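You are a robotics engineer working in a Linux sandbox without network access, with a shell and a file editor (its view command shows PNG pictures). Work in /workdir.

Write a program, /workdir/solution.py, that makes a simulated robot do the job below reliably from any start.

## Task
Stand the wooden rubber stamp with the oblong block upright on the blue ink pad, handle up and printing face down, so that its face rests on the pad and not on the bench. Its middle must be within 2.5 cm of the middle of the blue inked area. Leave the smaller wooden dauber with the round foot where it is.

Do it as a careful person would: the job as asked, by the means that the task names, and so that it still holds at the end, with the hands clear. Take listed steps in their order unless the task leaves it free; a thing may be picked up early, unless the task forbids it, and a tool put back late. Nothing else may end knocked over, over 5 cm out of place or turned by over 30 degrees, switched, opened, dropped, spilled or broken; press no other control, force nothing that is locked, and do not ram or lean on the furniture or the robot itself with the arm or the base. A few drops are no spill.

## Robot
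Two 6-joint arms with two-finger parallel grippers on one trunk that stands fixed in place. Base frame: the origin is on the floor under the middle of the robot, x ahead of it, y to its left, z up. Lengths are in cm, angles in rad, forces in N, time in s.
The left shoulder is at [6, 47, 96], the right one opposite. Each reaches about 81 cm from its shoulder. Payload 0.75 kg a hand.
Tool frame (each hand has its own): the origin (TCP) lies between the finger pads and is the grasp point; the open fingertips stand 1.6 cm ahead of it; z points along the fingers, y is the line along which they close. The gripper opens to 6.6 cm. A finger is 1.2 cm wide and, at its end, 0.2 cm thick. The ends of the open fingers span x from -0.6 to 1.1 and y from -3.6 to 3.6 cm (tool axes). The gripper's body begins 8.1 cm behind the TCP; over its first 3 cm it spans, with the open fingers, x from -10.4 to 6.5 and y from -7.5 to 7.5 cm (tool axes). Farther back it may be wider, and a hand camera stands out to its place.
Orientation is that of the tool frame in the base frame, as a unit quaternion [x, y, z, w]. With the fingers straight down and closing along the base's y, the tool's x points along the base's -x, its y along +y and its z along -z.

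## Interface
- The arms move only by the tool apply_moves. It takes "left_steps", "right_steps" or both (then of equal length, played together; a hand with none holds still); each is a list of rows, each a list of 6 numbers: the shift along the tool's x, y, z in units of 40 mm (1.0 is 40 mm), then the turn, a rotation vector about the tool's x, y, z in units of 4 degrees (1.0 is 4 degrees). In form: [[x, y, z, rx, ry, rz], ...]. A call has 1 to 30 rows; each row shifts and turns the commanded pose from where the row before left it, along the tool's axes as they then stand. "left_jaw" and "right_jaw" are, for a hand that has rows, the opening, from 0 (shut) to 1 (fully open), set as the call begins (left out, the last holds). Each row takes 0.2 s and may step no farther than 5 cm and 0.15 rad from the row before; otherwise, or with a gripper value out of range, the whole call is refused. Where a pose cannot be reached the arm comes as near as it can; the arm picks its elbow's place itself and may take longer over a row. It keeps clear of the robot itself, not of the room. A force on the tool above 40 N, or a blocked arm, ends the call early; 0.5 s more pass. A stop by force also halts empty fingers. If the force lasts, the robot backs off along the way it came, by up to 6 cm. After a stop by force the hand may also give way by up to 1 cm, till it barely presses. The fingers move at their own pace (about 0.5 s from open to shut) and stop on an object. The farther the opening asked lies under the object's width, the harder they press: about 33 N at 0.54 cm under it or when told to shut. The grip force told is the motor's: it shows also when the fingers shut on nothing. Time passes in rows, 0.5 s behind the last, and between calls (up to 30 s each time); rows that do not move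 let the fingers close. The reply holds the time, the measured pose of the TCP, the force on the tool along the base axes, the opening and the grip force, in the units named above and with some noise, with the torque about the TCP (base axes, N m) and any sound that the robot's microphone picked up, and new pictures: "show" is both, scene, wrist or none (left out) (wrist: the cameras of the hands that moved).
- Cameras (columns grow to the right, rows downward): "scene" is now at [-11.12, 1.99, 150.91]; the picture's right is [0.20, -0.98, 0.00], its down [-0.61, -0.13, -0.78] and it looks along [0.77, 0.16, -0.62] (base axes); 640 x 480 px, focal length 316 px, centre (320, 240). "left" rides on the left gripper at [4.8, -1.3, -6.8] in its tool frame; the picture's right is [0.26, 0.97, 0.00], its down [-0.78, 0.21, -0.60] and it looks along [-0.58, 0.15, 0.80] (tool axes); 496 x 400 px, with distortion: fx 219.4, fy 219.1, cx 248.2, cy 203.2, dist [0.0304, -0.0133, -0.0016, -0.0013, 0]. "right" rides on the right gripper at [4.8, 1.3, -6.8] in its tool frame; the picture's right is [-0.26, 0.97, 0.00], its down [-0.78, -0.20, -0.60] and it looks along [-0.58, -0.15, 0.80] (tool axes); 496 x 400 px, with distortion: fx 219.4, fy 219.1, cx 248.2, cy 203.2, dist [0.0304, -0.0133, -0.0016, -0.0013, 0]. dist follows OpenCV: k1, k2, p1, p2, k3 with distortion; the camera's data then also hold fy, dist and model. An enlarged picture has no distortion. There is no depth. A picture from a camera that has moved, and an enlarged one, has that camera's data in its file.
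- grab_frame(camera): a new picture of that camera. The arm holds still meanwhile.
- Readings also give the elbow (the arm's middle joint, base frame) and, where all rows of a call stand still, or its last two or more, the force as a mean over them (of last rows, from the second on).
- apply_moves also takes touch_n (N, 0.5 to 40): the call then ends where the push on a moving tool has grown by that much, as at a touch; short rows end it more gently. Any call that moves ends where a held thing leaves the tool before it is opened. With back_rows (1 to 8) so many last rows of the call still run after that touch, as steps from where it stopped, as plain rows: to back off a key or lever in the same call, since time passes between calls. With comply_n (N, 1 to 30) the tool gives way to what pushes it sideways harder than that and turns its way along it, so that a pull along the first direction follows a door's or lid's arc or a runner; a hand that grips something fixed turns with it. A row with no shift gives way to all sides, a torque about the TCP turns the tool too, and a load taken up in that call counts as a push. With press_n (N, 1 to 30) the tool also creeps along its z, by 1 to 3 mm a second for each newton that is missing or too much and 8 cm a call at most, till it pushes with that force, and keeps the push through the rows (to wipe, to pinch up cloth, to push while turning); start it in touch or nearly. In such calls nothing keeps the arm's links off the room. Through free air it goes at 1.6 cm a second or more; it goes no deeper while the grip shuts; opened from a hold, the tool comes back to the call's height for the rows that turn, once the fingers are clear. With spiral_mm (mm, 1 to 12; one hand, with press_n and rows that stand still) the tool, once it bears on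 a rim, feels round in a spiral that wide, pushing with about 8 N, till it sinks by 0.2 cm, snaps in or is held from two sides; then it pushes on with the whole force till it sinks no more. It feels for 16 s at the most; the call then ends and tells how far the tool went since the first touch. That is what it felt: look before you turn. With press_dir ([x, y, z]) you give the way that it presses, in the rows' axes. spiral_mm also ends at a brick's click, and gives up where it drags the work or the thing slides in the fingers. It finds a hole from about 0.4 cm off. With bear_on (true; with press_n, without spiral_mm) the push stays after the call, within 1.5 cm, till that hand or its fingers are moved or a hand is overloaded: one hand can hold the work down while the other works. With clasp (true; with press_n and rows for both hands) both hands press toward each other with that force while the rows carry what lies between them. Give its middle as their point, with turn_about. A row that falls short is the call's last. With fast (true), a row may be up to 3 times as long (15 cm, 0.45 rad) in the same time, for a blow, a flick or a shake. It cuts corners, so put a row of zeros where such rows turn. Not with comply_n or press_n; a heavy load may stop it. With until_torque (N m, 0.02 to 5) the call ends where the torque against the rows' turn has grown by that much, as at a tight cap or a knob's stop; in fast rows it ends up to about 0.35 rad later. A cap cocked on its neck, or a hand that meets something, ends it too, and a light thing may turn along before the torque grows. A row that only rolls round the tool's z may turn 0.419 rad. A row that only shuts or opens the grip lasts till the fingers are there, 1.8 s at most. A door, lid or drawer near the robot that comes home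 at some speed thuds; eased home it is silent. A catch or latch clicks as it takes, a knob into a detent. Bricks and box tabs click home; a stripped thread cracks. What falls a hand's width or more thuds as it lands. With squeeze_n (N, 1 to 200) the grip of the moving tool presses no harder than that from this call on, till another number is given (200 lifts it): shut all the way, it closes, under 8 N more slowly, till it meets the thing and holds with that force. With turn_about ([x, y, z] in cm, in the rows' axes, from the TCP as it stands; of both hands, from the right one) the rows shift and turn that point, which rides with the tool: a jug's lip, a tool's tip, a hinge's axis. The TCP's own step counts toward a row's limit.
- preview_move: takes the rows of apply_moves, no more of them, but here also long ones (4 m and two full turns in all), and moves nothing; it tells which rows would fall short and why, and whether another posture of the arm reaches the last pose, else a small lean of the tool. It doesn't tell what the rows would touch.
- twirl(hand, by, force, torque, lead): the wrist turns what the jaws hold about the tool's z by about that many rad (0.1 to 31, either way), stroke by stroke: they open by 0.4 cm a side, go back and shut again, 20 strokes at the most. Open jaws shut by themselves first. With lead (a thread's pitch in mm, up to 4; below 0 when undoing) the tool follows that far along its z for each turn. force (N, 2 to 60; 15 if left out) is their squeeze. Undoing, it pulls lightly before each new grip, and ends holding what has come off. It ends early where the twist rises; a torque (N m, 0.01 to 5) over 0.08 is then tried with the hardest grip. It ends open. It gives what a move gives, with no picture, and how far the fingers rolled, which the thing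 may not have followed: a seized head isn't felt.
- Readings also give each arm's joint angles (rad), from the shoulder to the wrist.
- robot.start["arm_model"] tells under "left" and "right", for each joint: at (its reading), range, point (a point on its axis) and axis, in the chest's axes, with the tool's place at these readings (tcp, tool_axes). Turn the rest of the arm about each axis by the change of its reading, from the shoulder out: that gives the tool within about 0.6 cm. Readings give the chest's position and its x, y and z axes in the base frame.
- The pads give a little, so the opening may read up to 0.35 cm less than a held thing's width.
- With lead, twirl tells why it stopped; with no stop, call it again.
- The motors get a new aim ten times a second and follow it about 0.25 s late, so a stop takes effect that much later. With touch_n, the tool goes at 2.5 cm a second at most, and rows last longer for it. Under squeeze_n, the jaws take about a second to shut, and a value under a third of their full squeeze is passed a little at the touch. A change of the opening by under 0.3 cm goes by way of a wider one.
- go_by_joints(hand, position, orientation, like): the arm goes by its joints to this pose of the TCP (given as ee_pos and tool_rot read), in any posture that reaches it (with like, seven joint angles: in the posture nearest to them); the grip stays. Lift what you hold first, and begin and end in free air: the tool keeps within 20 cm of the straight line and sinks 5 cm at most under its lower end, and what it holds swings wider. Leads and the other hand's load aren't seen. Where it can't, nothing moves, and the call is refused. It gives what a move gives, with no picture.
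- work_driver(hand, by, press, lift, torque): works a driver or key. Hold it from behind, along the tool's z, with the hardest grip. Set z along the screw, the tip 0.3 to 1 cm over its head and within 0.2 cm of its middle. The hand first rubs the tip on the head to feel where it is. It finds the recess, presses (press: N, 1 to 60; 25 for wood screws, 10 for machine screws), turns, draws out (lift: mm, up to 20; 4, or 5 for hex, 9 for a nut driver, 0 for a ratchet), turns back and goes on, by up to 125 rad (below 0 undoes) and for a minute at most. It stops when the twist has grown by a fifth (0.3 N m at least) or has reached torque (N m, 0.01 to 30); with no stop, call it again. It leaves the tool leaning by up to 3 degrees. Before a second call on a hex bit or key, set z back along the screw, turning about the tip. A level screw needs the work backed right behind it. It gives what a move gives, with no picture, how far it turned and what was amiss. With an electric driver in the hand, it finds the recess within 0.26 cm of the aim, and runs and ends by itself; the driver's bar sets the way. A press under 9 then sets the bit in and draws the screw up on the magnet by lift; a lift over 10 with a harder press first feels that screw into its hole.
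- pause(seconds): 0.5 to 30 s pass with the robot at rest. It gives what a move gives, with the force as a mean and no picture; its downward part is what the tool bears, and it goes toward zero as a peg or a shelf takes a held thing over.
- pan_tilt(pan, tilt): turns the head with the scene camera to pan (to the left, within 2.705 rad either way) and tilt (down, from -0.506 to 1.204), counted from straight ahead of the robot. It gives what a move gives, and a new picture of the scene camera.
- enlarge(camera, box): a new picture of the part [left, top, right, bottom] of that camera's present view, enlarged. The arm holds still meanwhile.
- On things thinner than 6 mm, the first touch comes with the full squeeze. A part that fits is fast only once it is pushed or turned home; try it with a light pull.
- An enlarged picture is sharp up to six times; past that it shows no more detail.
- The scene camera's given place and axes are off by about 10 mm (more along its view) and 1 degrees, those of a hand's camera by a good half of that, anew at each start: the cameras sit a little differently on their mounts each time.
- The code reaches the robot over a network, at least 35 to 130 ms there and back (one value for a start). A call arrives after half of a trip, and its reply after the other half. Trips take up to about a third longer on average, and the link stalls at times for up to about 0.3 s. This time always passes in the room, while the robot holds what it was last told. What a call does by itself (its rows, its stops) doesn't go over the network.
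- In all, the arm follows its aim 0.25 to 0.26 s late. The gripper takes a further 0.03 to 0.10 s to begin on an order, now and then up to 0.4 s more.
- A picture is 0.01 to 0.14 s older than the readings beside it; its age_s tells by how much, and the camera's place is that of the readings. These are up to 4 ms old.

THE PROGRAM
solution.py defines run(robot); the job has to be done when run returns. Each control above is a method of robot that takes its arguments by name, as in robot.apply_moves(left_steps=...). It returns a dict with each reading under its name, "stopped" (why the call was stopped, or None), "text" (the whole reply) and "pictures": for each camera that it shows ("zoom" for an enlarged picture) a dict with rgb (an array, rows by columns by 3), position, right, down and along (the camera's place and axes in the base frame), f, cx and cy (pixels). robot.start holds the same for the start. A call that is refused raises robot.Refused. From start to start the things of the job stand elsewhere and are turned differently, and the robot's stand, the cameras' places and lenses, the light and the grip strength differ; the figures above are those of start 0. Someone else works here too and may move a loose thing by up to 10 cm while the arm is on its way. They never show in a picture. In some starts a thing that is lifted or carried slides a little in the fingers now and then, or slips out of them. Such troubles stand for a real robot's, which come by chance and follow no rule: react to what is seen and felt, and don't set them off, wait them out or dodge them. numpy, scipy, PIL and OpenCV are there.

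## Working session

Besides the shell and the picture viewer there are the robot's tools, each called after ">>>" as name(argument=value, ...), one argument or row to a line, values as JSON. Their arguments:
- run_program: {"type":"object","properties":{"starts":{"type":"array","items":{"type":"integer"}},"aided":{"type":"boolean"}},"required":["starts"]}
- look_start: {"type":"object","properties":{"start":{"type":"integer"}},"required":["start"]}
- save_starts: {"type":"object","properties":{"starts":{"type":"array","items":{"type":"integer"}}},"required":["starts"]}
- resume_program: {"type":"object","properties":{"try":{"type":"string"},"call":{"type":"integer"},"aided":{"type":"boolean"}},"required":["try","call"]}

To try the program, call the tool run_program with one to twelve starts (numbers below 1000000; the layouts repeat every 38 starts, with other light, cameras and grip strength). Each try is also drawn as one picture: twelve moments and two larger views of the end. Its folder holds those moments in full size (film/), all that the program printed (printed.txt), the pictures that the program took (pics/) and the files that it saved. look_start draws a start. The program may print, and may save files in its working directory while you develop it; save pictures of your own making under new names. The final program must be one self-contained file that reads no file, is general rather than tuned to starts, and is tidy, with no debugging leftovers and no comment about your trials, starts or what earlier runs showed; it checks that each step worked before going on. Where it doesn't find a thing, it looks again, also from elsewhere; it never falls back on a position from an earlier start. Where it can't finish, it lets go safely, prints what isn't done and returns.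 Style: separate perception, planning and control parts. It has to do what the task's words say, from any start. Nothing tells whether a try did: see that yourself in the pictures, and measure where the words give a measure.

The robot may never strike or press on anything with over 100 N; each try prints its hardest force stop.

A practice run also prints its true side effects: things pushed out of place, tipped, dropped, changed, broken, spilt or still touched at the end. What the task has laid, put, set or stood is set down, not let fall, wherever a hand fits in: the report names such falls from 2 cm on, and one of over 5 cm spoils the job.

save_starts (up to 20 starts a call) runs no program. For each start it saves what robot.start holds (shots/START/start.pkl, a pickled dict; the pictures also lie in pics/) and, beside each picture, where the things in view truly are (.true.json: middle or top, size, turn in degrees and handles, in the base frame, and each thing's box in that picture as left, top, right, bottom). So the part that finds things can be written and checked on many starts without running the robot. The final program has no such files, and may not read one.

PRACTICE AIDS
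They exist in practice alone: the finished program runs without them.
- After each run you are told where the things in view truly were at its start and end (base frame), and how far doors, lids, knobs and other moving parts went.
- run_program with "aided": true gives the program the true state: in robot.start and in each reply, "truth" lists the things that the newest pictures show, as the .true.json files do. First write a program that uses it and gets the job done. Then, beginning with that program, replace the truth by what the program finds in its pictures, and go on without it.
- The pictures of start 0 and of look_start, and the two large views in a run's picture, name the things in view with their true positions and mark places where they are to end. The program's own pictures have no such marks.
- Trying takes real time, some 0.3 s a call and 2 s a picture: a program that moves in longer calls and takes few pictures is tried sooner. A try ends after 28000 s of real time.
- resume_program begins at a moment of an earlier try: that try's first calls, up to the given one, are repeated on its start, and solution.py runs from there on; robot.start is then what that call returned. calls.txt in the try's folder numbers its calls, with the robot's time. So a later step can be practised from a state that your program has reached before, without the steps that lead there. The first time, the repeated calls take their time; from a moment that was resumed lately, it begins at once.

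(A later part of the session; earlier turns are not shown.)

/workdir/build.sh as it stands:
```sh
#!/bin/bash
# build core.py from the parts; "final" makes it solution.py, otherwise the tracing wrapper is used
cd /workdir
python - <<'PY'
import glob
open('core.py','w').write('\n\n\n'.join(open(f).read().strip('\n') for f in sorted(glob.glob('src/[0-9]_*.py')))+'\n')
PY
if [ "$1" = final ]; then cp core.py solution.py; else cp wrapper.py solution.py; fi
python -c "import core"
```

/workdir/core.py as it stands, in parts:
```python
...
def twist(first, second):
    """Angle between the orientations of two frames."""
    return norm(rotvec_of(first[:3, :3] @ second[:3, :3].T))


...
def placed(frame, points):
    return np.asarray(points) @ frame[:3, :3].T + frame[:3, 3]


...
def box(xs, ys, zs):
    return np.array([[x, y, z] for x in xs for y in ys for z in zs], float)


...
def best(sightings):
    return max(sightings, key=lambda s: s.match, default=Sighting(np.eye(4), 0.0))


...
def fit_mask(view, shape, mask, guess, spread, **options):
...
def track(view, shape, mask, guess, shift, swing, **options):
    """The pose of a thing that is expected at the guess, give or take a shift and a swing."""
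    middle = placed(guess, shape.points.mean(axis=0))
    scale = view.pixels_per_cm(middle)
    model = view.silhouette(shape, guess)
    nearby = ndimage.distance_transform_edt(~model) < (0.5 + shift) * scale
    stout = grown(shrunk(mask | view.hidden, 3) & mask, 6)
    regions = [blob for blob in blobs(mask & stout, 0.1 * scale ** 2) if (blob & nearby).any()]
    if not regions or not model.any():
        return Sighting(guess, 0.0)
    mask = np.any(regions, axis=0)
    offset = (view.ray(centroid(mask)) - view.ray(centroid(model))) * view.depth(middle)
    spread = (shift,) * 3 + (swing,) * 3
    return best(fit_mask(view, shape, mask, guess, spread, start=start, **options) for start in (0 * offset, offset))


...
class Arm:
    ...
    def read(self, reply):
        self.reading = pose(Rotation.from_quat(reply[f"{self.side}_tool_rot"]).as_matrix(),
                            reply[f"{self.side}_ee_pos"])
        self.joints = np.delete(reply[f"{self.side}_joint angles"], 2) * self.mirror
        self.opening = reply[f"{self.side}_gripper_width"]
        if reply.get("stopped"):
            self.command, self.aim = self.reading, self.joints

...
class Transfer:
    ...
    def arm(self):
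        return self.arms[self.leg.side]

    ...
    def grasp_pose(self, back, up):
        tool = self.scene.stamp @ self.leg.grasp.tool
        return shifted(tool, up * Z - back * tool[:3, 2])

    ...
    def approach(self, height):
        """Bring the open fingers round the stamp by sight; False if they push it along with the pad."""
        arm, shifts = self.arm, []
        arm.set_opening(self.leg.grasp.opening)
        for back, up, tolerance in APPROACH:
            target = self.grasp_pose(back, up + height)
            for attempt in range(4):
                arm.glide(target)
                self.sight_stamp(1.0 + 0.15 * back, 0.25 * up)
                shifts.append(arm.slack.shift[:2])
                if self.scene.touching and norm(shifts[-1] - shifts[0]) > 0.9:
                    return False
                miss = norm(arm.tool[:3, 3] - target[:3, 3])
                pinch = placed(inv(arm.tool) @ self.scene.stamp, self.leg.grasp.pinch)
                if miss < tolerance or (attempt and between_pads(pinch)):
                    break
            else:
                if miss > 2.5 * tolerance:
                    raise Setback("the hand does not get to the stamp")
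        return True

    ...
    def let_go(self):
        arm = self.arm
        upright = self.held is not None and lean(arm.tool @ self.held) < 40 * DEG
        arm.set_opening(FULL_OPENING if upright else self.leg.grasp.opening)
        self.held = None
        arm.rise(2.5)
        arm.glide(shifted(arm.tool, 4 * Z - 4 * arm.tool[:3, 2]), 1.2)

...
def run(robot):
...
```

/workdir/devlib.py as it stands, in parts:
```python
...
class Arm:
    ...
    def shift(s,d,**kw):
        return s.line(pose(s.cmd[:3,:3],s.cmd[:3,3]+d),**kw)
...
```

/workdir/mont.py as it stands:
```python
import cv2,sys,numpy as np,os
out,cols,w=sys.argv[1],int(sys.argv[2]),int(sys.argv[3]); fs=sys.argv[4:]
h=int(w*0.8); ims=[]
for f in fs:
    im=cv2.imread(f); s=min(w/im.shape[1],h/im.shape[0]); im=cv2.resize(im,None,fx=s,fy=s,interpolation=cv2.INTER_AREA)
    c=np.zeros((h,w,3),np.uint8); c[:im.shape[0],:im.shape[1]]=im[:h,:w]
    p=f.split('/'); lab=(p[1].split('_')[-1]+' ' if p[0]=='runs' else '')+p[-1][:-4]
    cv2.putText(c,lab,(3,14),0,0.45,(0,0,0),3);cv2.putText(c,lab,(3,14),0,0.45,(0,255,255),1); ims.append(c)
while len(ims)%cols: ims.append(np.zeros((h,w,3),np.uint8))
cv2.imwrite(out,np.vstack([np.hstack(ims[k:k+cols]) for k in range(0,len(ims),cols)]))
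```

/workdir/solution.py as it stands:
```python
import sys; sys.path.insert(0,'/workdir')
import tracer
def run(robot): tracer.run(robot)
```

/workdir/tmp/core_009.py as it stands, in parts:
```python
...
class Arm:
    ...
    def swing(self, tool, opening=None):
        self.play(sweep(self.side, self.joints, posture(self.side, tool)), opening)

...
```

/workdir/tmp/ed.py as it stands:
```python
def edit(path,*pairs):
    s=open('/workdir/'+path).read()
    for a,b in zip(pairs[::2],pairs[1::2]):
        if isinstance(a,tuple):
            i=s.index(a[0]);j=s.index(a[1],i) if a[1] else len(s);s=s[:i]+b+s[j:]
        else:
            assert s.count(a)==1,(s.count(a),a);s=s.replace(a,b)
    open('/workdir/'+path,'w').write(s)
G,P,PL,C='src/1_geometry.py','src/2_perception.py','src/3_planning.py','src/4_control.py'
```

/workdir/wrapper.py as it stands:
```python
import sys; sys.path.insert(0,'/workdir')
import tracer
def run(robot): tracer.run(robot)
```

View /workdir/tmp/m51.png

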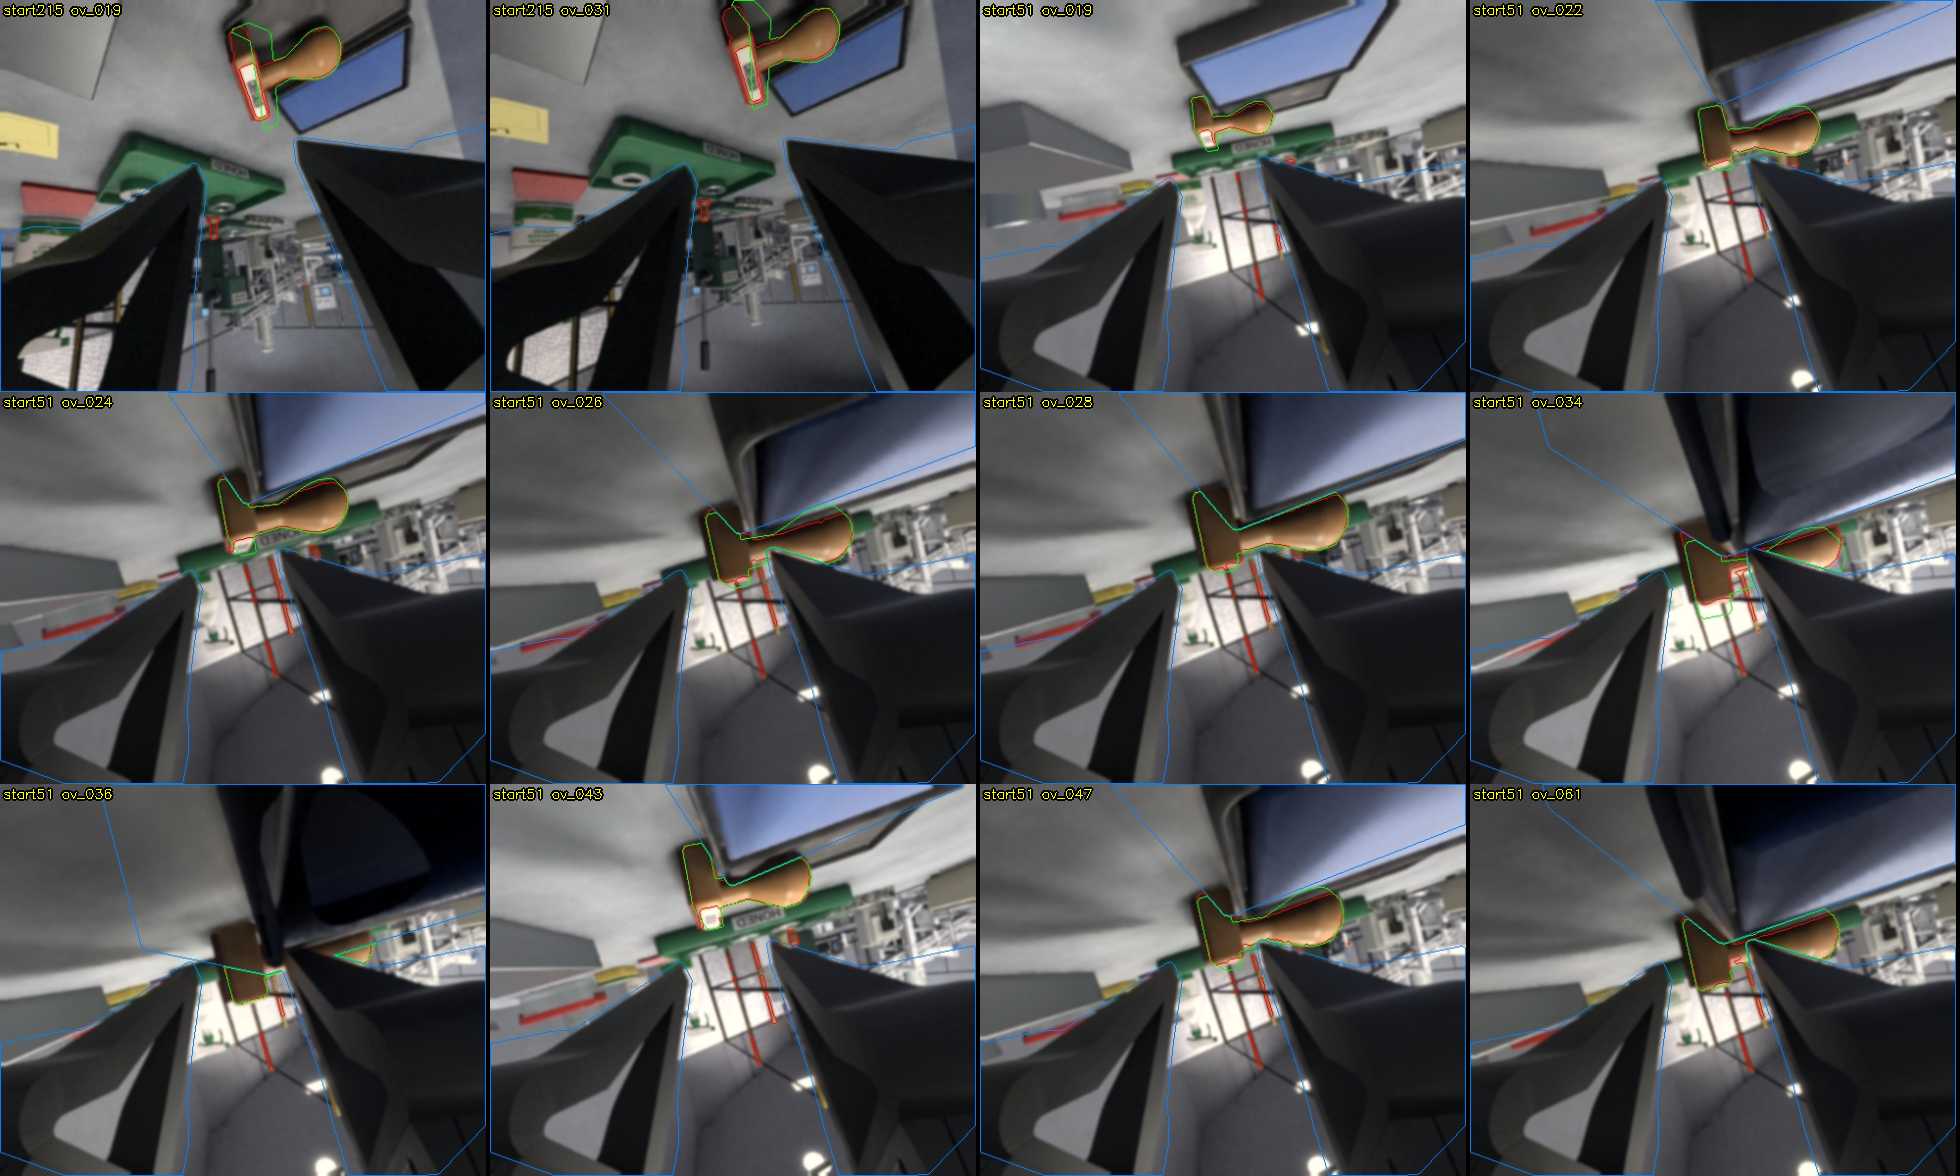

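```bash
cd /workdir && cat > tmp/harvest.py <<'E'
import sys,pickle,glob,copy,numpy as np
sys.path[:0]=['/workdir']
import core
from multiprocessing import Pool
class Done(BaseException): pass
class Replay:
    class Refused(Exception): pass
    def __init__(s,log): s.start=log[0][2];s.it=iter(log[1:])
    def __getattr__(s,n):
        def g(**k):
            m,_,r=next(s.it,(None,)*3)
            if m!=n: raise Done
            return r
        return g
track=core.track
def go(d):
    out=[]
    def t(view,shape,mask,guess,shift,swing,**o):
        r=track(view,shape,mask,guess,shift,swing,**o)
        if not o and shape is core.STAMP:
            v=copy.copy(view);v.image=None;out.append((d[5:],v,mask,guess,shift,swing,r.match,r.frame))
        return r
    core.track=t;core.print=lambda *a:None
    try: core.run(Replay(pickle.load(open(d+'/log.pkl','rb'))))
    except Done: pass
    return out
with Pool(4) as p: A=sum(p.map(go,sorted(glob.glob('runs/039_*')),1),[])
pickle.dump(A,open('tmp/tracks.pkl','wb'));print(len(A),sorted(round(a[6],2) for a in A)[:40])
E
OMP_NUM_THREADS=1 OPENBLAS_NUM_THREADS=1 timeout 500 python tmp/harvest.py
python - <<'E'
import sys; sys.path.insert(0,'tmp')
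from ed import *
edit(P,'''    """The pose of a thing that is expected at the guess, give or take a shift and a swing."""
''','''    """The pose of a thing that is expected at the guess, give or take a shift and a swing.

    A fit can lock onto the wrong one of two near edges, so a wide search that fits poorly is begun anew close by.
    """
''','''    return best(fit_mask(view, shape, mask, guess, spread, start=start, **options) for start in (0 * offset, offset))
''','''
    def fits(starts):
        return [fit_mask(view, shape, mask, guess, spread, start=start, **options) for start in starts]

    seen = best(fits([0 * offset, offset]))
    if shift > 2 and seen.match < 0.8:
        seen = best([seen] + fits(offset + box((-0.7, 0.7), (-0.7, 0.7), (0,)) @ view.frame[:3, :3].T))
    return seen
''')
edit(C,'''        arm, shifts = self.arm, []
''','''        arm = self.arm
''','''            target = self.grasp_pose(back, up + height)
''','''            target, shift = self.grasp_pose(back, up + height), arm.slack.shift
''','''                shifts.append(arm.slack.shift[:2])
                if self.scene.touching and norm(shifts[-1] - shifts[0]) > 0.9:
''','''                if back < 1 and self.scene.touching and norm((arm.slack.shift - shift)[:2]) > 1.0:
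''')
E
./build.sh; OMP_NUM_THREADS=1 python - <<'E'
import pickle,numpy as np,core,time
np.set_printoptions(precision=1,suppress=True)
for n,v,m,g,sh,sw,old,fr in pickle.load(open('tmp/tracks.pkl','rb')):
    if sh>2 and old<0.8:
        t=time.time();r=core.track(v,core.STAMP,m,g,sh,sw)
        print(n,'%.2f -> %.2f'%(old,r.match),'jump',core.placed(r.frame,core.KNOB)-core.placed(g,core.KNOB),'twist %.0f'%(core.twist(r.frame,g)/core.DEG),'%.1fs'%(time.time()-t))
E
for s in 51 211 513; do grep -B4 'not where it was' runs/039_start$s/trace.txt | grep -E 'track|TRUE|PRINT' | cut -c1-130; done
```

```text
162 [0.0, np.float64(0.51), np.float64(0.53), np.float64(0.57), np.float64(0.58), np.float64(0.68), np.float64(0.79), np.float64(0.8), np.float64(0.8), np.float64(0.82), np.float64(0.82), np.float64(0.83), np.float64(0.83), np.float64(0.84), np.float64(0.84), np.float64(0.85), np.float64(0.85), np.float64(0.85), np.float64(0.85), np.float64(0.86), np.float64(0.86), np.float64(0.87), np.float64(0.87), np.float64(0.87), np.float64(0.87), np.float64(0.87), np.float64(0.87), np.float64(0.87), np.float64(0.87), np.float64(0.88), np.float64(0.88), np.float64(0.88), np.float64(0.88), np.float64(0.88), np.float64(0.88), np.float64(0.89), np.float64(0.89), np.float64(0.89), np.float64(0.89), np.float64(0.89)]
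039_start215 0.58 -> 0.87 jump [ 3.7  0.8 -0.1] twist 5 0.7s
039_start215 0.53 -> 0.85 jump [ 3.8  0.9 -0.4] twist 5 0.7s
039_start215 0.57 -> 0.84 jump [ 3.7  0.7 -0.2] twist 4 0.8s
039_start51 0.80 -> 0.80 jump [-0.5 -1.9  1.5] twist 7 0.3s
    track#91 stamp match 0.514 at [-1.49  5.3   2.58] jump [-0.99 -0.06 -0.56] twist [ 1.37 -0.03  5.82]
PRINT Starting over: the stamp is not where it was.
      TRUE stamp [58.6, -47.9, 86.6] 46.0 89 84.9
    track#157 stamp match 0.961 at [ 5.96 -0.73 -0.28] jump [ 4.35 -0.73 -5.27] twist [1.42 0.8  0.35]
PRINT Starting over: the stamp is not where it was.
      TRUE stamp [56.5, -48.4, 86.6] 47.0 89 84.9
    track#85 stamp match 0.000 at [1.63 0.04 4.94] jump [0. 0. 0.] twist [0. 0. 0.]
PRINT Starting over: the stamp is not where it was.
      TRUE stamp [57.7, -47.1, 86.6] 57.0 89 84.9
    track#105 stamp match 0.962 at [ 2.78 -4.83  2.92] jump [ 1.42 -4.88 -2.01] twist [ 4.64 -1.6   0.83]
PRINT Starting over: the stamp is not where it was.
```

```bash
cd /workdir && ./build.sh final && md5sum solution.py && wc -l solution.py && awk 'length>120' solution.py | wc -l; (python -m pyflakes solution.py 2>&1 | head); grep -nE 'truth|open\(|pickle|imwrite|/workdir|tracer|start [0-9]|TODO' solution.py; grep -n 'print(' solution.py; python - <<'E'
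import ast,re
s=open('solution.py').read();t=ast.parse(s)
names={n.name for n in ast.walk(t) if isinstance(n,(ast.FunctionDef,ast.ClassDef))}|{x.id for n in t.body if isinstance(n,ast.Assign) for tg in n.targets for x in ast.walk(tg) if isinstance(x,ast.Name)}
print('unused:',[n for n in names if len(re.findall(r'\b'+n+r'\b',s))<2])
E
sed -n '/    def take(self)/,/    def check_hold/p' solution.py
```

```text
58b5f9be324eafd15e2b6c4069999f77  solution.py
1510 solution.py
0
python3.13: No module named pyflakes
1473:                print("No grasp of the stamp is within reach.")
1497:            print(f"Starting over: {setback}.")
1506:        print("Not done: the stamp or the ink pad is nowhere to be seen.")
1508:        print(f"Done: the stamp stands on the pad, {scene.offset:.1f} cm from the middle of the ink.")
1510:        print("Not done: the stamp could not be stood on the middle of the ink pad.")
unused: []
    def take(self):
        """Grip the stamp and lift it. Fingers that catch on the pad's rim try again higher up."""
        for height in (0.0, 0.35, 0.6):
            if self.approach(height) and self.grip() and self.lift():
                return
            self.let_go()
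        raise Setback("the fingers catch on something")

    def approach(self, height):
        """Bring the open fingers round the stamp by sight; False if they push it along with the pad."""
        arm = self.arm
        arm.set_opening(self.leg.grasp.opening)
        for back, up, tolerance in APPROACH:
            target, shift = self.grasp_pose(back, up + height), arm.slack.shift
            for attempt in range(4):
                arm.glide(target)
                self.sight_stamp(1.0 + 0.15 * back, 0.25 * up)
                if back < 1 and self.scene.touching and norm((arm.slack.shift - shift)[:2]) > 1.0:
                    return False
                miss = norm(arm.tool[:3, 3] - target[:3, 3])
                pinch = placed(inv(arm.tool) @ self.scene.stamp, self.leg.grasp.pinch)
                if miss < tolerance or (attempt and between_pads(pinch)):
                    break
            else:
                if miss > 2.5 * tolerance:
                    raise Setback("the hand does not get to the stamp")
        return True

    def grip(self):
        """Shut the fingers; False if they hold something wider than the stamp."""
        self.arm.set_opening(0)
        if self.arm.opening < self.leg.grasp.width - 0.7:
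            raise Setback("the fingers missed the stamp")
        return self.arm.opening < self.leg.grasp.width + 0.08

    def lift(self):
        """Lift the stamp; False, with both put back, if the head sees the pad come along."""
        tool, before = self.arm.tool, ink_above(self.surveyor.glance(), self.scene.pad)
        self.held = inv(self.leg.grasp.grip)
        self.arm.rise(HEADWAY)
        if ink_above(self.surveyor.glance(), self.scene.pad) < before + 5:
            return True
        self.set_down(tool)
        return False

    def check_hold(self):
```

>>> run_program(
  starts=[514,515,516,517,518,519,520,521,522,523,524,525],
)

```text
start 514: the program ran to its end; ended at 92 s after 62 calls; force stops 0; side effects: none; picture: runs/040_start514/film.png
truly, at the start (base frame, cm): rubber stamp middle [59.3, 14.1, 86.6], turned 0.0 degrees; ink pad top [65.5, 24.4, 86.4], turned 28.0 degrees
truly, at the end (base frame, cm): rubber stamp middle [66.0, 25.1, 90.3], turned -142.0 degrees; ink pad top [65.5, 24.4, 86.4], turned 28.0 degrees; ink pad middle [63.8, 27.6, 85.8], turned 28.0 degrees
Done: the stamp stands on the pad, 1.2 cm from the middle of the ink.

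start 515: the program ran to its end; ended at 155 s after 105 calls; force stops 0; side effects: none; picture: runs/040_start515/film.png
truly, at the start (base frame, cm): rubber stamp middle [68.0, -4.4, 87.1], turned -5.0 degrees; ink pad top [59.0, -4.7, 86.4], turned -62.0 degrees
truly, at the end (base frame, cm): rubber stamp middle [58.2, -4.5, 90.3], turned -66.0 degrees; ink pad top [58.6, -4.3, 86.4], turned -57.0 degrees
truly, parts that move: vice jaw slides from 0 (shut) to 80 (open) mm: -0 at the start, -0 to -0 on the way, -0 at the end; vice screw bar turns from 0 (shut) to 200 (open) degrees: -0 at the start, -0 to -0 on the way, -0 at the end
Done: the stamp stands on the pad, 0.3 cm from the middle of the ink.

start 516: the program ran to its end; ended at 96 s after 63 calls; force stops 0; side effects: none; picture: runs/040_start516/film.png
truly, at the start (base frame, cm): rubber stamp middle [58.8, -5.4, 86.8], turned 9.0 degrees; ink pad top [53.5, 3.2, 86.4], turned -159.0 degrees; ink pad middle [54.8, -0.2, 85.8], turned -159.0 degrees
truly, at the end (base frame, cm): rubber stamp middle [53.1, 3.4, 90.3], turned -147.0 degrees; ink pad top [53.5, 3.2, 86.4], turned -159.0 degrees; surface plate middle [59.8, -26.0, 86.5], turned -90.0 degrees
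Done: the stamp stands on the pad, 0.2 cm from the middle of the ink.

start 517: the program ran to its end; ended at 307 s after 190 calls; force stops 1, the hardest at 40 N; side effects: none; picture: runs/040_start517/film.png
truly, at the start (base frame, cm): rubber stamp middle [55.6, -6.0, 86.6], turned 0.0 degrees; ink pad top [52.1, 9.3, 86.4], turned -116.0 degrees; ink pad middle [55.4, 7.8, 85.8], turned -116.0 degrees; surface plate middle [56.6, -26.0, 86.5], turned -90.0 degrees
truly, at the end (base frame, cm): rubber stamp middle [51.6, 10.1, 90.3], turned -99.0 degrees; ink pad top [52.1, 9.4, 86.4], turned -115.0 degrees; surface plate middle [56.6, -26.0, 86.5], turned -90.0 degrees
truly, parts that move: vice jaw slides from 0 (shut) to 80 (open) mm: -0 at the start, -0 to -0 on the way, -0 at the end; vice screw bar turns from 0 (shut) to 200 (open) degrees: -0 at the start, -0 to -0 on the way, -0 at the end
Starting over: the stamp is not where it was.
Done: the stamp stands on the pad, 0.8 cm from the middle of the ink.

start 518: the program ran to its end; ended at 96 s after 68 calls; force stops 1, the hardest at 40 N; side effects: none; picture: runs/040_start518/film.png
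truly, at the start (base frame, cm): rubber stamp middle [62.0, 3.1, 86.6], turned 0.0 degrees; ink pad top [70.6, 16.4, 86.4], turned 96.0 degrees
truly, at the end (base frame, cm): rubber stamp middle [70.5, 16.5, 90.3], turned -99.0 degrees; ink pad top [70.6, 16.4, 86.4], turned 96.0 degrees
truly, parts that move: press ram slides from 0 (shut) to 45 (open) mm: -0 at the start, -0 to -0 on the way, -0 at the end
Done: the stamp stands on the pad, 0.3 cm from the middle of the ink.

start 519: the program ran to its end; ended at 173 s after 122 calls; force stops 0; side effects: none; picture: runs/040_start519/film.png
truly, at the start (base frame, cm): rubber stamp middle [56.2, -7.6, 87.2], turned 58.0 degrees; ink pad top [55.2, -0.6, 86.4], turned 166.0 degrees; ink pad middle [54.4, -4.1, 85.8], turned 166.0 degrees
truly, at the end (base frame, cm): rubber stamp middle [55.6, -0.4, 90.3], turned -27.0 degrees; ink pad top [55.3, -0.6, 86.4], turned 166.0 degrees; surface plate middle [58.9, -26.0, 86.5], turned -90.0 degrees
truly, parts that move: vice jaw slides from 0 (shut) to 80 (open) mm: -0 at the start, -0 to -0 on the way, -0 at the end; vice screw bar turns from 0 (shut) to 200 (open) degrees: -0 at the start, -0 to -0 on the way, -0 at the end
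Done: the stamp stands on the pad, 0.7 cm from the middle of the ink.

start 520: the program ran to its end; ended at 94 s after 62 calls; force stops 0; side effects: none; picture: runs/040_start520/film.png
truly, at the start (base frame, cm): rubber stamp middle [57.4, -0.9, 87.4], turned 12.0 degrees; ink pad top [53.0, 2.6, 86.4], turned -26.0 degrees; ink pad middle [54.6, 5.9, 85.8], turned -26.0 degrees; surface plate middle [58.5, -21.0, 86.5], turned -90.0 degrees
truly, at the end (base frame, cm): rubber stamp middle [53.1, 2.8, 90.3], turned -117.0 degrees; ink pad top [53.0, 2.6, 86.4], turned -26.0 degrees; surface plate middle [58.5, -21.0, 86.5], turned -90.0 degrees
Done: the stamp stands on the pad, 0.4 cm from the middle of the ink.

start 521: the program ran to its end; ended at 89 s after 61 calls; force stops 0; side effects: none; picture: runs/040_start521/film.png
truly, at the start (base frame, cm): rubber stamp middle [61.6, -4.9, 86.6], turned -4.0 degrees; ink pad top [63.2, 7.4, 86.4], turned 105.0 degrees; ink pad middle [59.7, 6.5, 85.8], turned 105.0 degrees
truly, at the end (base frame, cm): rubber stamp middle [63.2, 7.5, 90.3], turned -93.0 degrees; ink pad top [63.2, 7.4, 86.4], turned 105.0 degrees
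Done: the stamp stands on the pad, 0.3 cm from the middle of the ink.

start 522: the program ran to its end; ended at 165 s after 113 calls; force stops 0; side effects: none; picture: runs/040_start522/film.png
truly, at the start (base frame, cm): rubber stamp middle [62.1, -4.7, 86.9], turned 7.0 degrees; ink pad top [57.6, 3.8, 86.4], turned -174.0 degrees; ink pad middle [58.0, 0.2, 85.8], turned -174.0 degrees; surface plate middle [63.0, -26.7, 86.5], turned -90.0 degrees
truly, at the end (base frame, cm): rubber stamp middle [56.7, 3.5, 90.3], turned -9.0 degrees; ink pad top [57.6, 3.8, 86.4], turned -174.0 degrees; surface plate middle [63.0, -26.7, 86.5], turned -90.0 degrees
truly, parts that move: vice jaw slides from 0 (shut) to 80 (open) mm: -0 at the start, -0 to -0 on the way, -0 at the end; vice screw bar turns from 0 (shut) to 200 (open) degrees: -0 at the start, -0 to -0 on the way, -0 at the end
Done: the stamp stands on the pad, 0.7 cm from the middle of the ink.

start 523: the program ran to its end; ended at 166 s after 114 calls; force stops 0; side effects: none; picture: runs/040_start523/film.png
truly, at the start (base frame, cm): rubber stamp middle [59.3, -5.9, 86.6], turned 0.0 degrees; ink pad top [53.4, 4.3, 86.4], turned 5.0 degrees; ink pad middle [53.1, 7.9, 85.8], turned 5.0 degrees; surface plate middle [60.3, -26.0, 86.5], turned -90.0 degrees
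truly, at the end (base frame, cm): rubber stamp middle [53.5, 4.0, 90.3], turned -11.0 degrees; ink pad top [53.4, 4.3, 86.4], turned 5.0 degrees; surface plate middle [60.3, -26.0, 86.5], turned -90.0 degrees
truly, parts that move: vice jaw slides from 0 (shut) to 80 (open) mm: -0 at the start, -0 to -0 on the way, -0 at the end; vice screw bar turns from 0 (shut) to 200 (open) degrees: -0 at the start, -0 to -0 on the way, -0 at the end
Done: the stamp stands on the pad, 0.5 cm from the middle of the ink.

start 524: the program ran to its end; ended at 92 s after 64 calls; force stops 0; side effects: none; picture: runs/040_start524/film.png
truly, at the start (base frame, cm): rubber stamp middle [57.2, -6.0, 86.6], turned 0.0 degrees; ink pad top [58.9, 14.3, 86.4], turned 145.0 degrees; ink pad middle [56.8, 11.3, 85.8], turned 145.0 degrees; surface plate middle [58.2, -26.0, 86.5], turned -90.0 degrees
truly, at the end (base frame, cm): rubber stamp middle [58.8, 14.6, 90.3], turned -47.0 degrees; ink pad top [58.9, 14.2, 86.4], turned 145.0 degrees; surface plate middle [58.2, -26.0, 86.5], turned -90.0 degrees
Done: the stamp stands on the pad, 0.5 cm from the middle of the ink.

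start 525: the program ran to its end; ended at 86 s after 61 calls; force stops 0; side effects: none; picture: runs/040_start525/film.png
truly, at the start (base frame, cm): rubber stamp middle [62.0, -3.8, 86.6], turned 0.0 degrees; ink pad top [68.7, 14.1, 86.4], turned 156.0 degrees
truly, at the end (base frame, cm): rubber stamp middle [68.4, 14.2, 90.3], turned -67.0 degrees; ink pad top [68.7, 14.1, 86.4], turned 156.0 degrees; surface plate middle [63.0, -23.8, 86.5], turned -90.0 degrees
truly, parts that move: pulse button slides from 0 (shut) to 4 (open) mm: -0 at the start, -0 to -0 on the way, -0 at the end; press ram slides from 0 (shut) to 45 (open) mm: -0 at the start, -0 to -0 on the way, -0 at the end
Done: the stamp stands on the pad, 0.2 cm from the middle of the ink.
```

View /workdir/runs/040_start517/film.png

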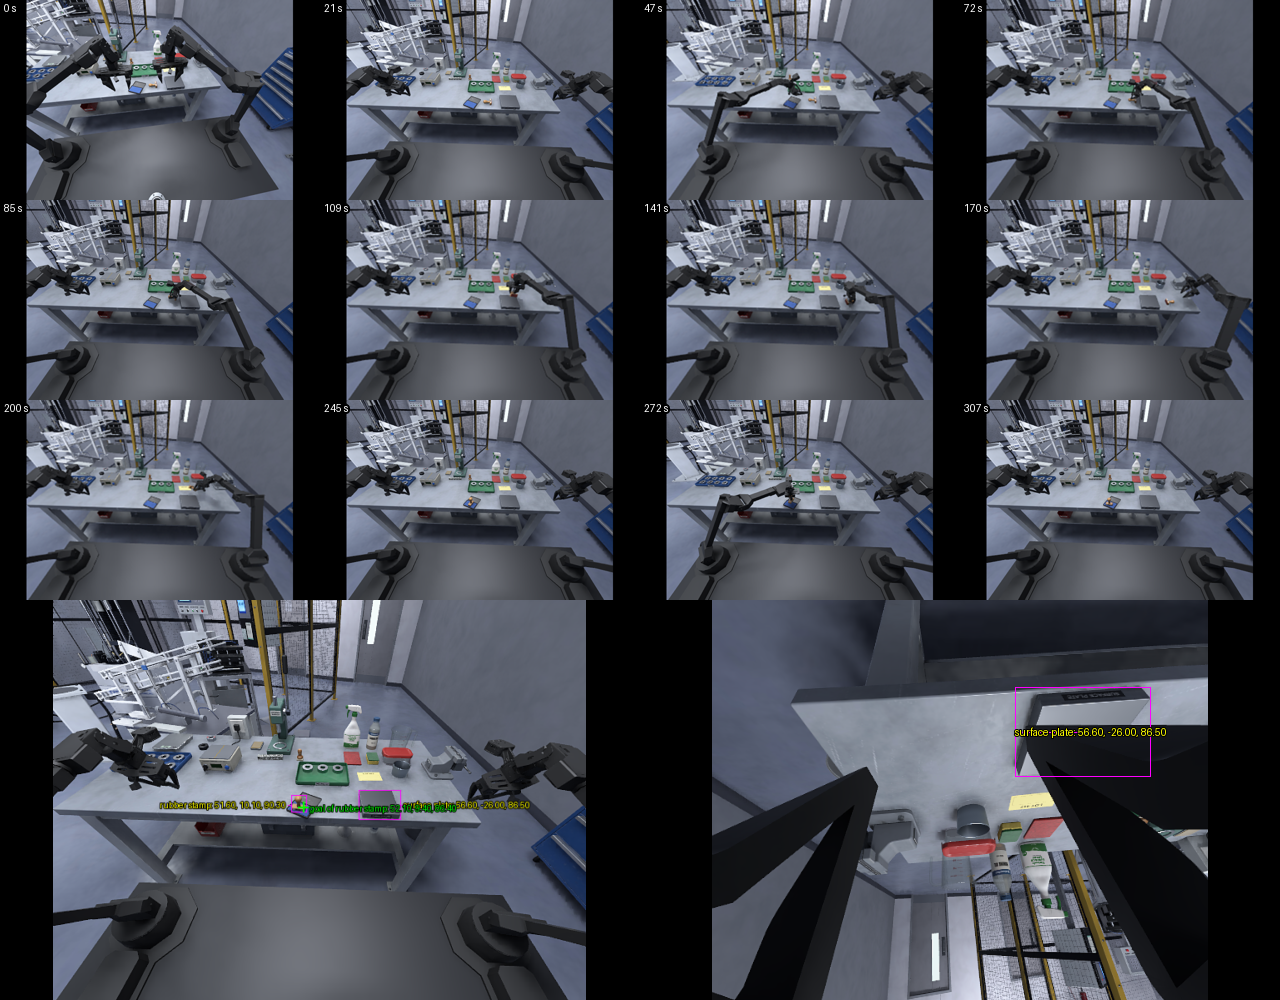

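```bash
cd /workdir/runs/040_start517/pics && ls *zoom.png | wc -l && python /workdir/mont.py /workdir/tmp/m517.png 3 520 $(ls *zoom.png | awk 'NR%4==0')
```

```text
20
```

View /workdir/tmp/m517.png

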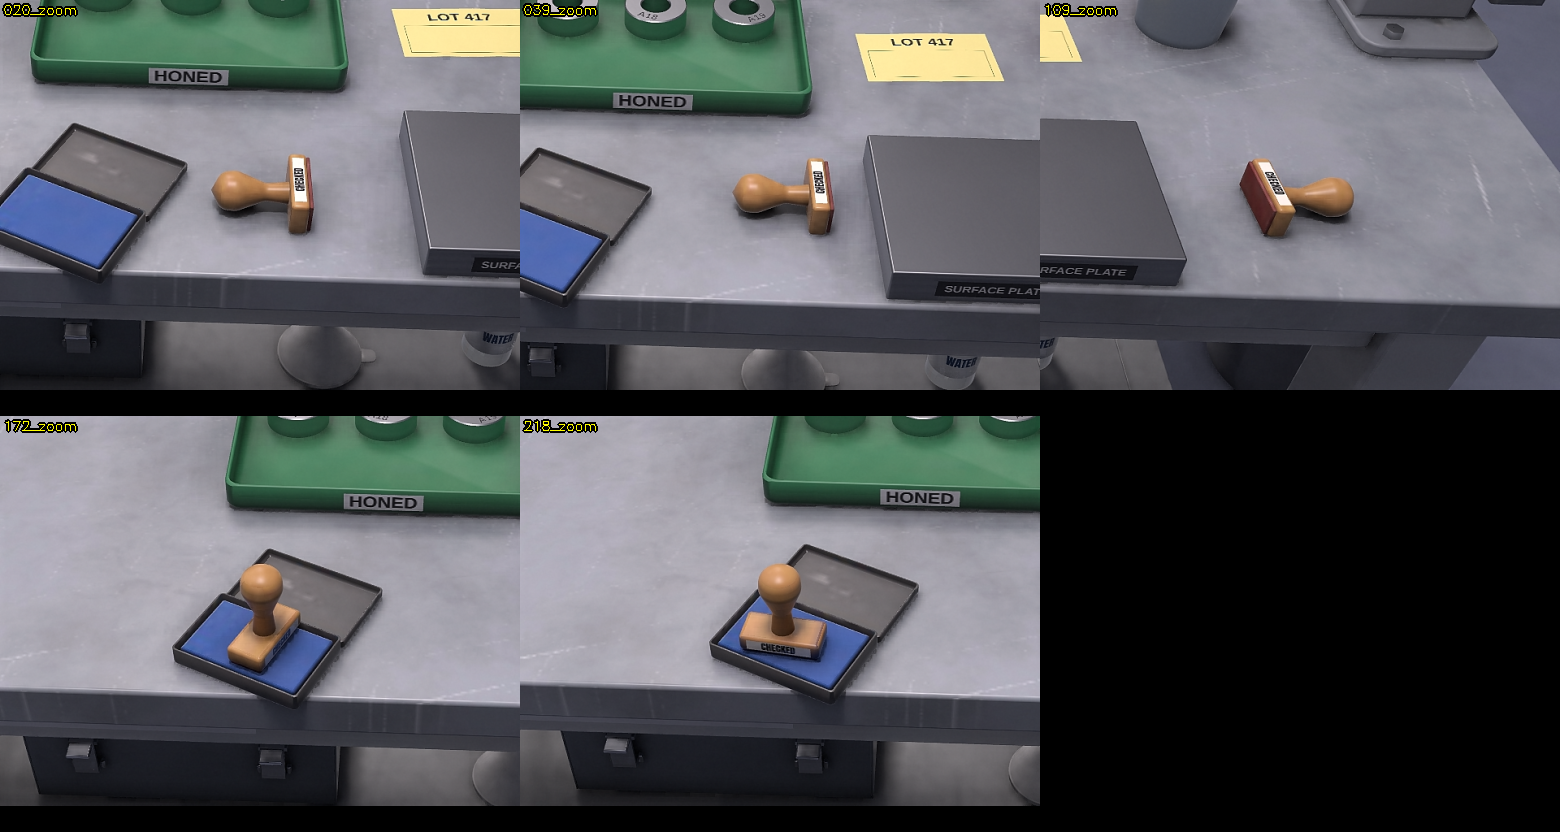

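>>> run_program(
  starts=[526,527,528,529,530,531,532,533,534,535,536,537],
)

```text
start 526: the program ran to its end; ended at 94 s after 63 calls; force stops 0; side effects: none; picture: runs/041_start526/film.png
truly, at the start (base frame, cm): rubber stamp middle [59.1, -2.1, 86.6], turned -15.0 degrees; ink pad top [56.4, 6.3, 86.4], turned 8.0 degrees; ink pad middle [55.9, 9.8, 85.8], turned 8.0 degrees
truly, at the end (base frame, cm): rubber stamp middle [57.0, 6.9, 90.3], turned -149.0 degrees; ink pad top [56.4, 6.3, 86.4], turned 8.0 degrees
Done: the stamp stands on the pad, 1.2 cm from the middle of the ink.

start 527: the program ran to its end; ended at 93 s after 61 calls; force stops 0; side effects: none; picture: runs/041_start527/film.png
truly, at the start (base frame, cm): rubber stamp middle [55.5, 12.3, 87.1], turned 29.0 degrees; ink pad top [61.6, 17.2, 86.4], turned 127.0 degrees; ink pad middle [58.7, 15.0, 85.8], turned 127.0 degrees
truly, at the end (base frame, cm): rubber stamp middle [61.4, 17.4, 90.3], turned -70.0 degrees; ink pad top [61.6, 17.2, 86.4], turned 127.0 degrees
Done: the stamp stands on the pad, 0.3 cm from the middle of the ink.

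start 528: the program ran to its end; ended at 135 s after 86 calls; force stops 0; side effects: none; picture: runs/041_start528/film.png
truly, at the start (base frame, cm): rubber stamp middle [56.2, 11.2, 87.4], turned -5.0 degrees; ink pad top [59.4, 16.5, 86.4], turned 30.0 degrees; surface plate middle [57.8, -6.0, 86.5], turned -90.0 degrees
truly, at the end (base frame, cm): rubber stamp middle [59.4, 16.5, 90.3], turned -138.0 degrees; ink pad top [59.5, 16.5, 86.4], turned 30.0 degrees
Starting over: stopped in row 8 (left hand): the held thing left the tool; the commanded pose is now the measured one.
Done: the stamp stands on the pad, 0.2 cm from the middle of the ink.

start 529: the program ran to its end; ended at 98 s after 72 calls; force stops 0; side effects: none; picture: runs/041_start529/film.png
truly, at the start (base frame, cm): rubber stamp middle [57.9, -5.9, 86.6], turned 0.0 degrees; ink pad top [60.6, 18.1, 86.4], turned -155.0 degrees; surface plate middle [58.9, -26.0, 86.5], turned -90.0 degrees; ink pad middle [62.1, 14.8, 85.8], turned -155.0 degrees
truly, at the end (base frame, cm): rubber stamp middle [60.7, 18.6, 90.3], turned -144.0 degrees; ink pad top [60.6, 18.1, 86.4], turned -155.0 degrees; surface plate middle [58.9, -26.0, 86.5], turned -90.0 degrees
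Done: the stamp stands on the pad, 0.8 cm from the middle of the ink.

start 530: the program ran to its end; ended at 181 s after 117 calls; force stops 0; side effects: none; picture: runs/041_start530/film.png
truly, at the start (base frame, cm): rubber stamp middle [62.0, 7.2, 86.6], turned 0.0 degrees; ink pad top [60.3, 18.3, 86.4], turned 81.0 degrees; ink pad middle [56.7, 18.9, 85.8], turned 81.0 degrees
truly, at the end (base frame, cm): rubber stamp middle [60.0, 18.8, 90.3], turned -99.0 degrees; ink pad top [60.3, 18.3, 86.4], turned 81.0 degrees; ink pad middle [56.7, 18.9, 85.8], turned 81.0 degrees
Starting over: the stamp is not where it was.
Starting over: no place is within reach with this hold.
Done: the stamp stands on the pad, 0.6 cm from the middle of the ink.

start 531: the program ran to its end; ended at 147 s after 100 calls; force stops 0; side effects: none; picture: runs/041_start531/film.png
truly, at the start (base frame, cm): rubber stamp middle [67.0, -3.4, 86.6], turned 0.0 degrees; ink pad top [66.2, 18.3, 86.4], turned 153.0 degrees
truly, at the end (base frame, cm): rubber stamp middle [66.2, 18.6, 90.3], turned -58.0 degrees; ink pad top [66.2, 18.3, 86.4], turned 153.0 degrees
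truly, parts that move: pulse button slides from 0 (shut) to 4 (open) mm: -0 at the start, -0 to -0 on the way, -0 at the end
Done: the stamp stands on the pad, 0.4 cm from the middle of the ink.

start 532: the program ran to its end; ended at 81 s after 56 calls; force stops 0; side effects: none; picture: runs/041_start532/film.png
truly, at the start (base frame, cm): rubber stamp middle [62.0, 10.8, 86.6], turned 0.0 degrees; ink pad top [56.4, 34.5, 86.4], turned -143.0 degrees; ink pad middle [58.6, 31.6, 85.8], turned -143.0 degrees
truly, at the end (base frame, cm): rubber stamp middle [56.1, 34.7, 90.3], turned 42.0 degrees; ink pad top [56.4, 34.5, 86.4], turned -143.0 degrees; ink pad middle [58.6, 31.6, 85.8], turned -143.0 degrees
truly, parts that move: pulse button slides from 0 (shut) to 4 (open) mm: -0 at the start, -0 to -0 on the way, -0 at the end
Done: the stamp stands on the pad, 0.4 cm from the middle of the ink.

start 533: the program ran to its end; ended at 117 s after 72 calls; force stops 0; side effects: none; picture: runs/041_start533/film.png
truly, at the start (base frame, cm): rubber stamp middle [58.6, -2.3, 88.0], turned 63.0 degrees; ink pad top [59.0, -3.5, 86.4], turned 95.0 degrees; ink pad middle [55.4, -3.8, 85.8], turned 95.0 degrees; surface plate middle [63.0, -22.2, 86.5], turned -90.0 degrees
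truly, at the end (base frame, cm): rubber stamp middle [58.8, -3.2, 90.3], turned -68.0 degrees; ink pad top [59.0, -3.5, 86.4], turned 95.0 degrees; surface plate middle [63.0, -22.2, 86.5], turned -90.0 degrees
Done: the stamp stands on the pad, 0.2 cm from the middle of the ink.

start 534: the program ran to its end; ended at 88 s after 59 calls; force stops 0; side effects: none; picture: runs/041_start534/film.png
truly, at the start (base frame, cm): rubber stamp middle [54.3, 11.6, 87.1], turned -8.0 degrees; ink pad top [62.4, 12.0, 86.4], turned 66.0 degrees; surface plate middle [56.4, -6.0, 86.5], turned -90.0 degrees; ink pad middle [59.2, 13.5, 85.8], turned 66.0 degrees
truly, at the end (base frame, cm): rubber stamp middle [61.7, 11.6, 90.3], turned -123.0 degrees; ink pad top [62.4, 12.0, 86.4], turned 66.0 degrees
Done: the stamp stands on the pad, 0.5 cm from the middle of the ink.

start 535: the program ran to its end; ended at 102 s after 69 calls; force stops 0; side effects: none; picture: runs/041_start535/film.png
truly, at the start (base frame, cm): rubber stamp middle [61.2, 6.1, 86.6], turned 18.0 degrees; ink pad top [68.4, 17.5, 86.4], turned 174.0 degrees
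truly, at the end (base frame, cm): rubber stamp middle [67.7, 18.0, 90.3], turned -172.0 degrees; ink pad top [68.0, 17.5, 86.4], turned 175.0 degrees
truly, parts that move: pulse button slides from 0 (shut) to 4 (open) mm: -0 at the start, -0 to -0 on the way, -0 at the end; press ram slides from 0 (shut) to 45 (open) mm: -0 at the start, -0 to -0 on the way, -0 at the end
Done: the stamp stands on the pad, 0.6 cm from the middle of the ink.

start 536: the program ran to its end; ended at 147 s after 102 calls; force stops 0; side effects: none; picture: runs/041_start536/film.png
truly, at the start (base frame, cm): rubber stamp middle [62.0, -7.1, 86.6], turned 0.0 degrees; ink pad top [58.3, 15.6, 86.4], turned -147.0 degrees; ink pad middle [60.3, 12.6, 85.8], turned -147.0 degrees
truly, at the end (base frame, cm): rubber stamp middle [57.9, 16.0, 90.3], turned -146.0 degrees; ink pad top [58.3, 15.6, 86.4], turned -147.0 degrees; surface plate middle [63.0, -27.2, 86.5], turned -90.0 degrees
truly, parts that move: demagnetizer switch turns from 0 (shut) to 60 (open) degrees: 0 at the start, 0 to 0 on the way, 0 at the end
Done: the stamp stands on the pad, 0.4 cm from the middle of the ink.

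start 537: the program ran to its end; ended at 84 s after 58 calls; force stops 0; side effects: none; picture: runs/041_start537/film.png
truly, at the start (base frame, cm): rubber stamp middle [57.9, 3.6, 87.5], turned 0.0 degrees; ink pad top [59.5, 10.8, 86.4], turned 90.0 degrees; surface plate middle [59.0, -16.0, 86.5], turned -90.0 degrees; ink pad middle [55.9, 10.8, 85.8], turned 90.0 degrees
truly, at the end (base frame, cm): rubber stamp middle [59.7, 11.1, 90.3], turned -102.0 degrees; ink pad top [59.5, 10.7, 86.4], turned 89.0 degrees
Done: the stamp stands on the pad, 0.6 cm from the middle of the ink.
```

```bash
cd /workdir/runs && python /workdir/mont.py /workdir/tmp/m528.png 6 320 $(ls 041_start528/pics/*left.png | sed -n '7,10p') $(ls 041_start528/pics/*zoom.png | awk 'NR%4==0' | tail -2) $(ls 041_start530/pics/*left.png | sed -n '7,14p') $(ls 041_start530/pics/*zoom.png | awk 'NR%4==0')
```

```text
(no output)
```

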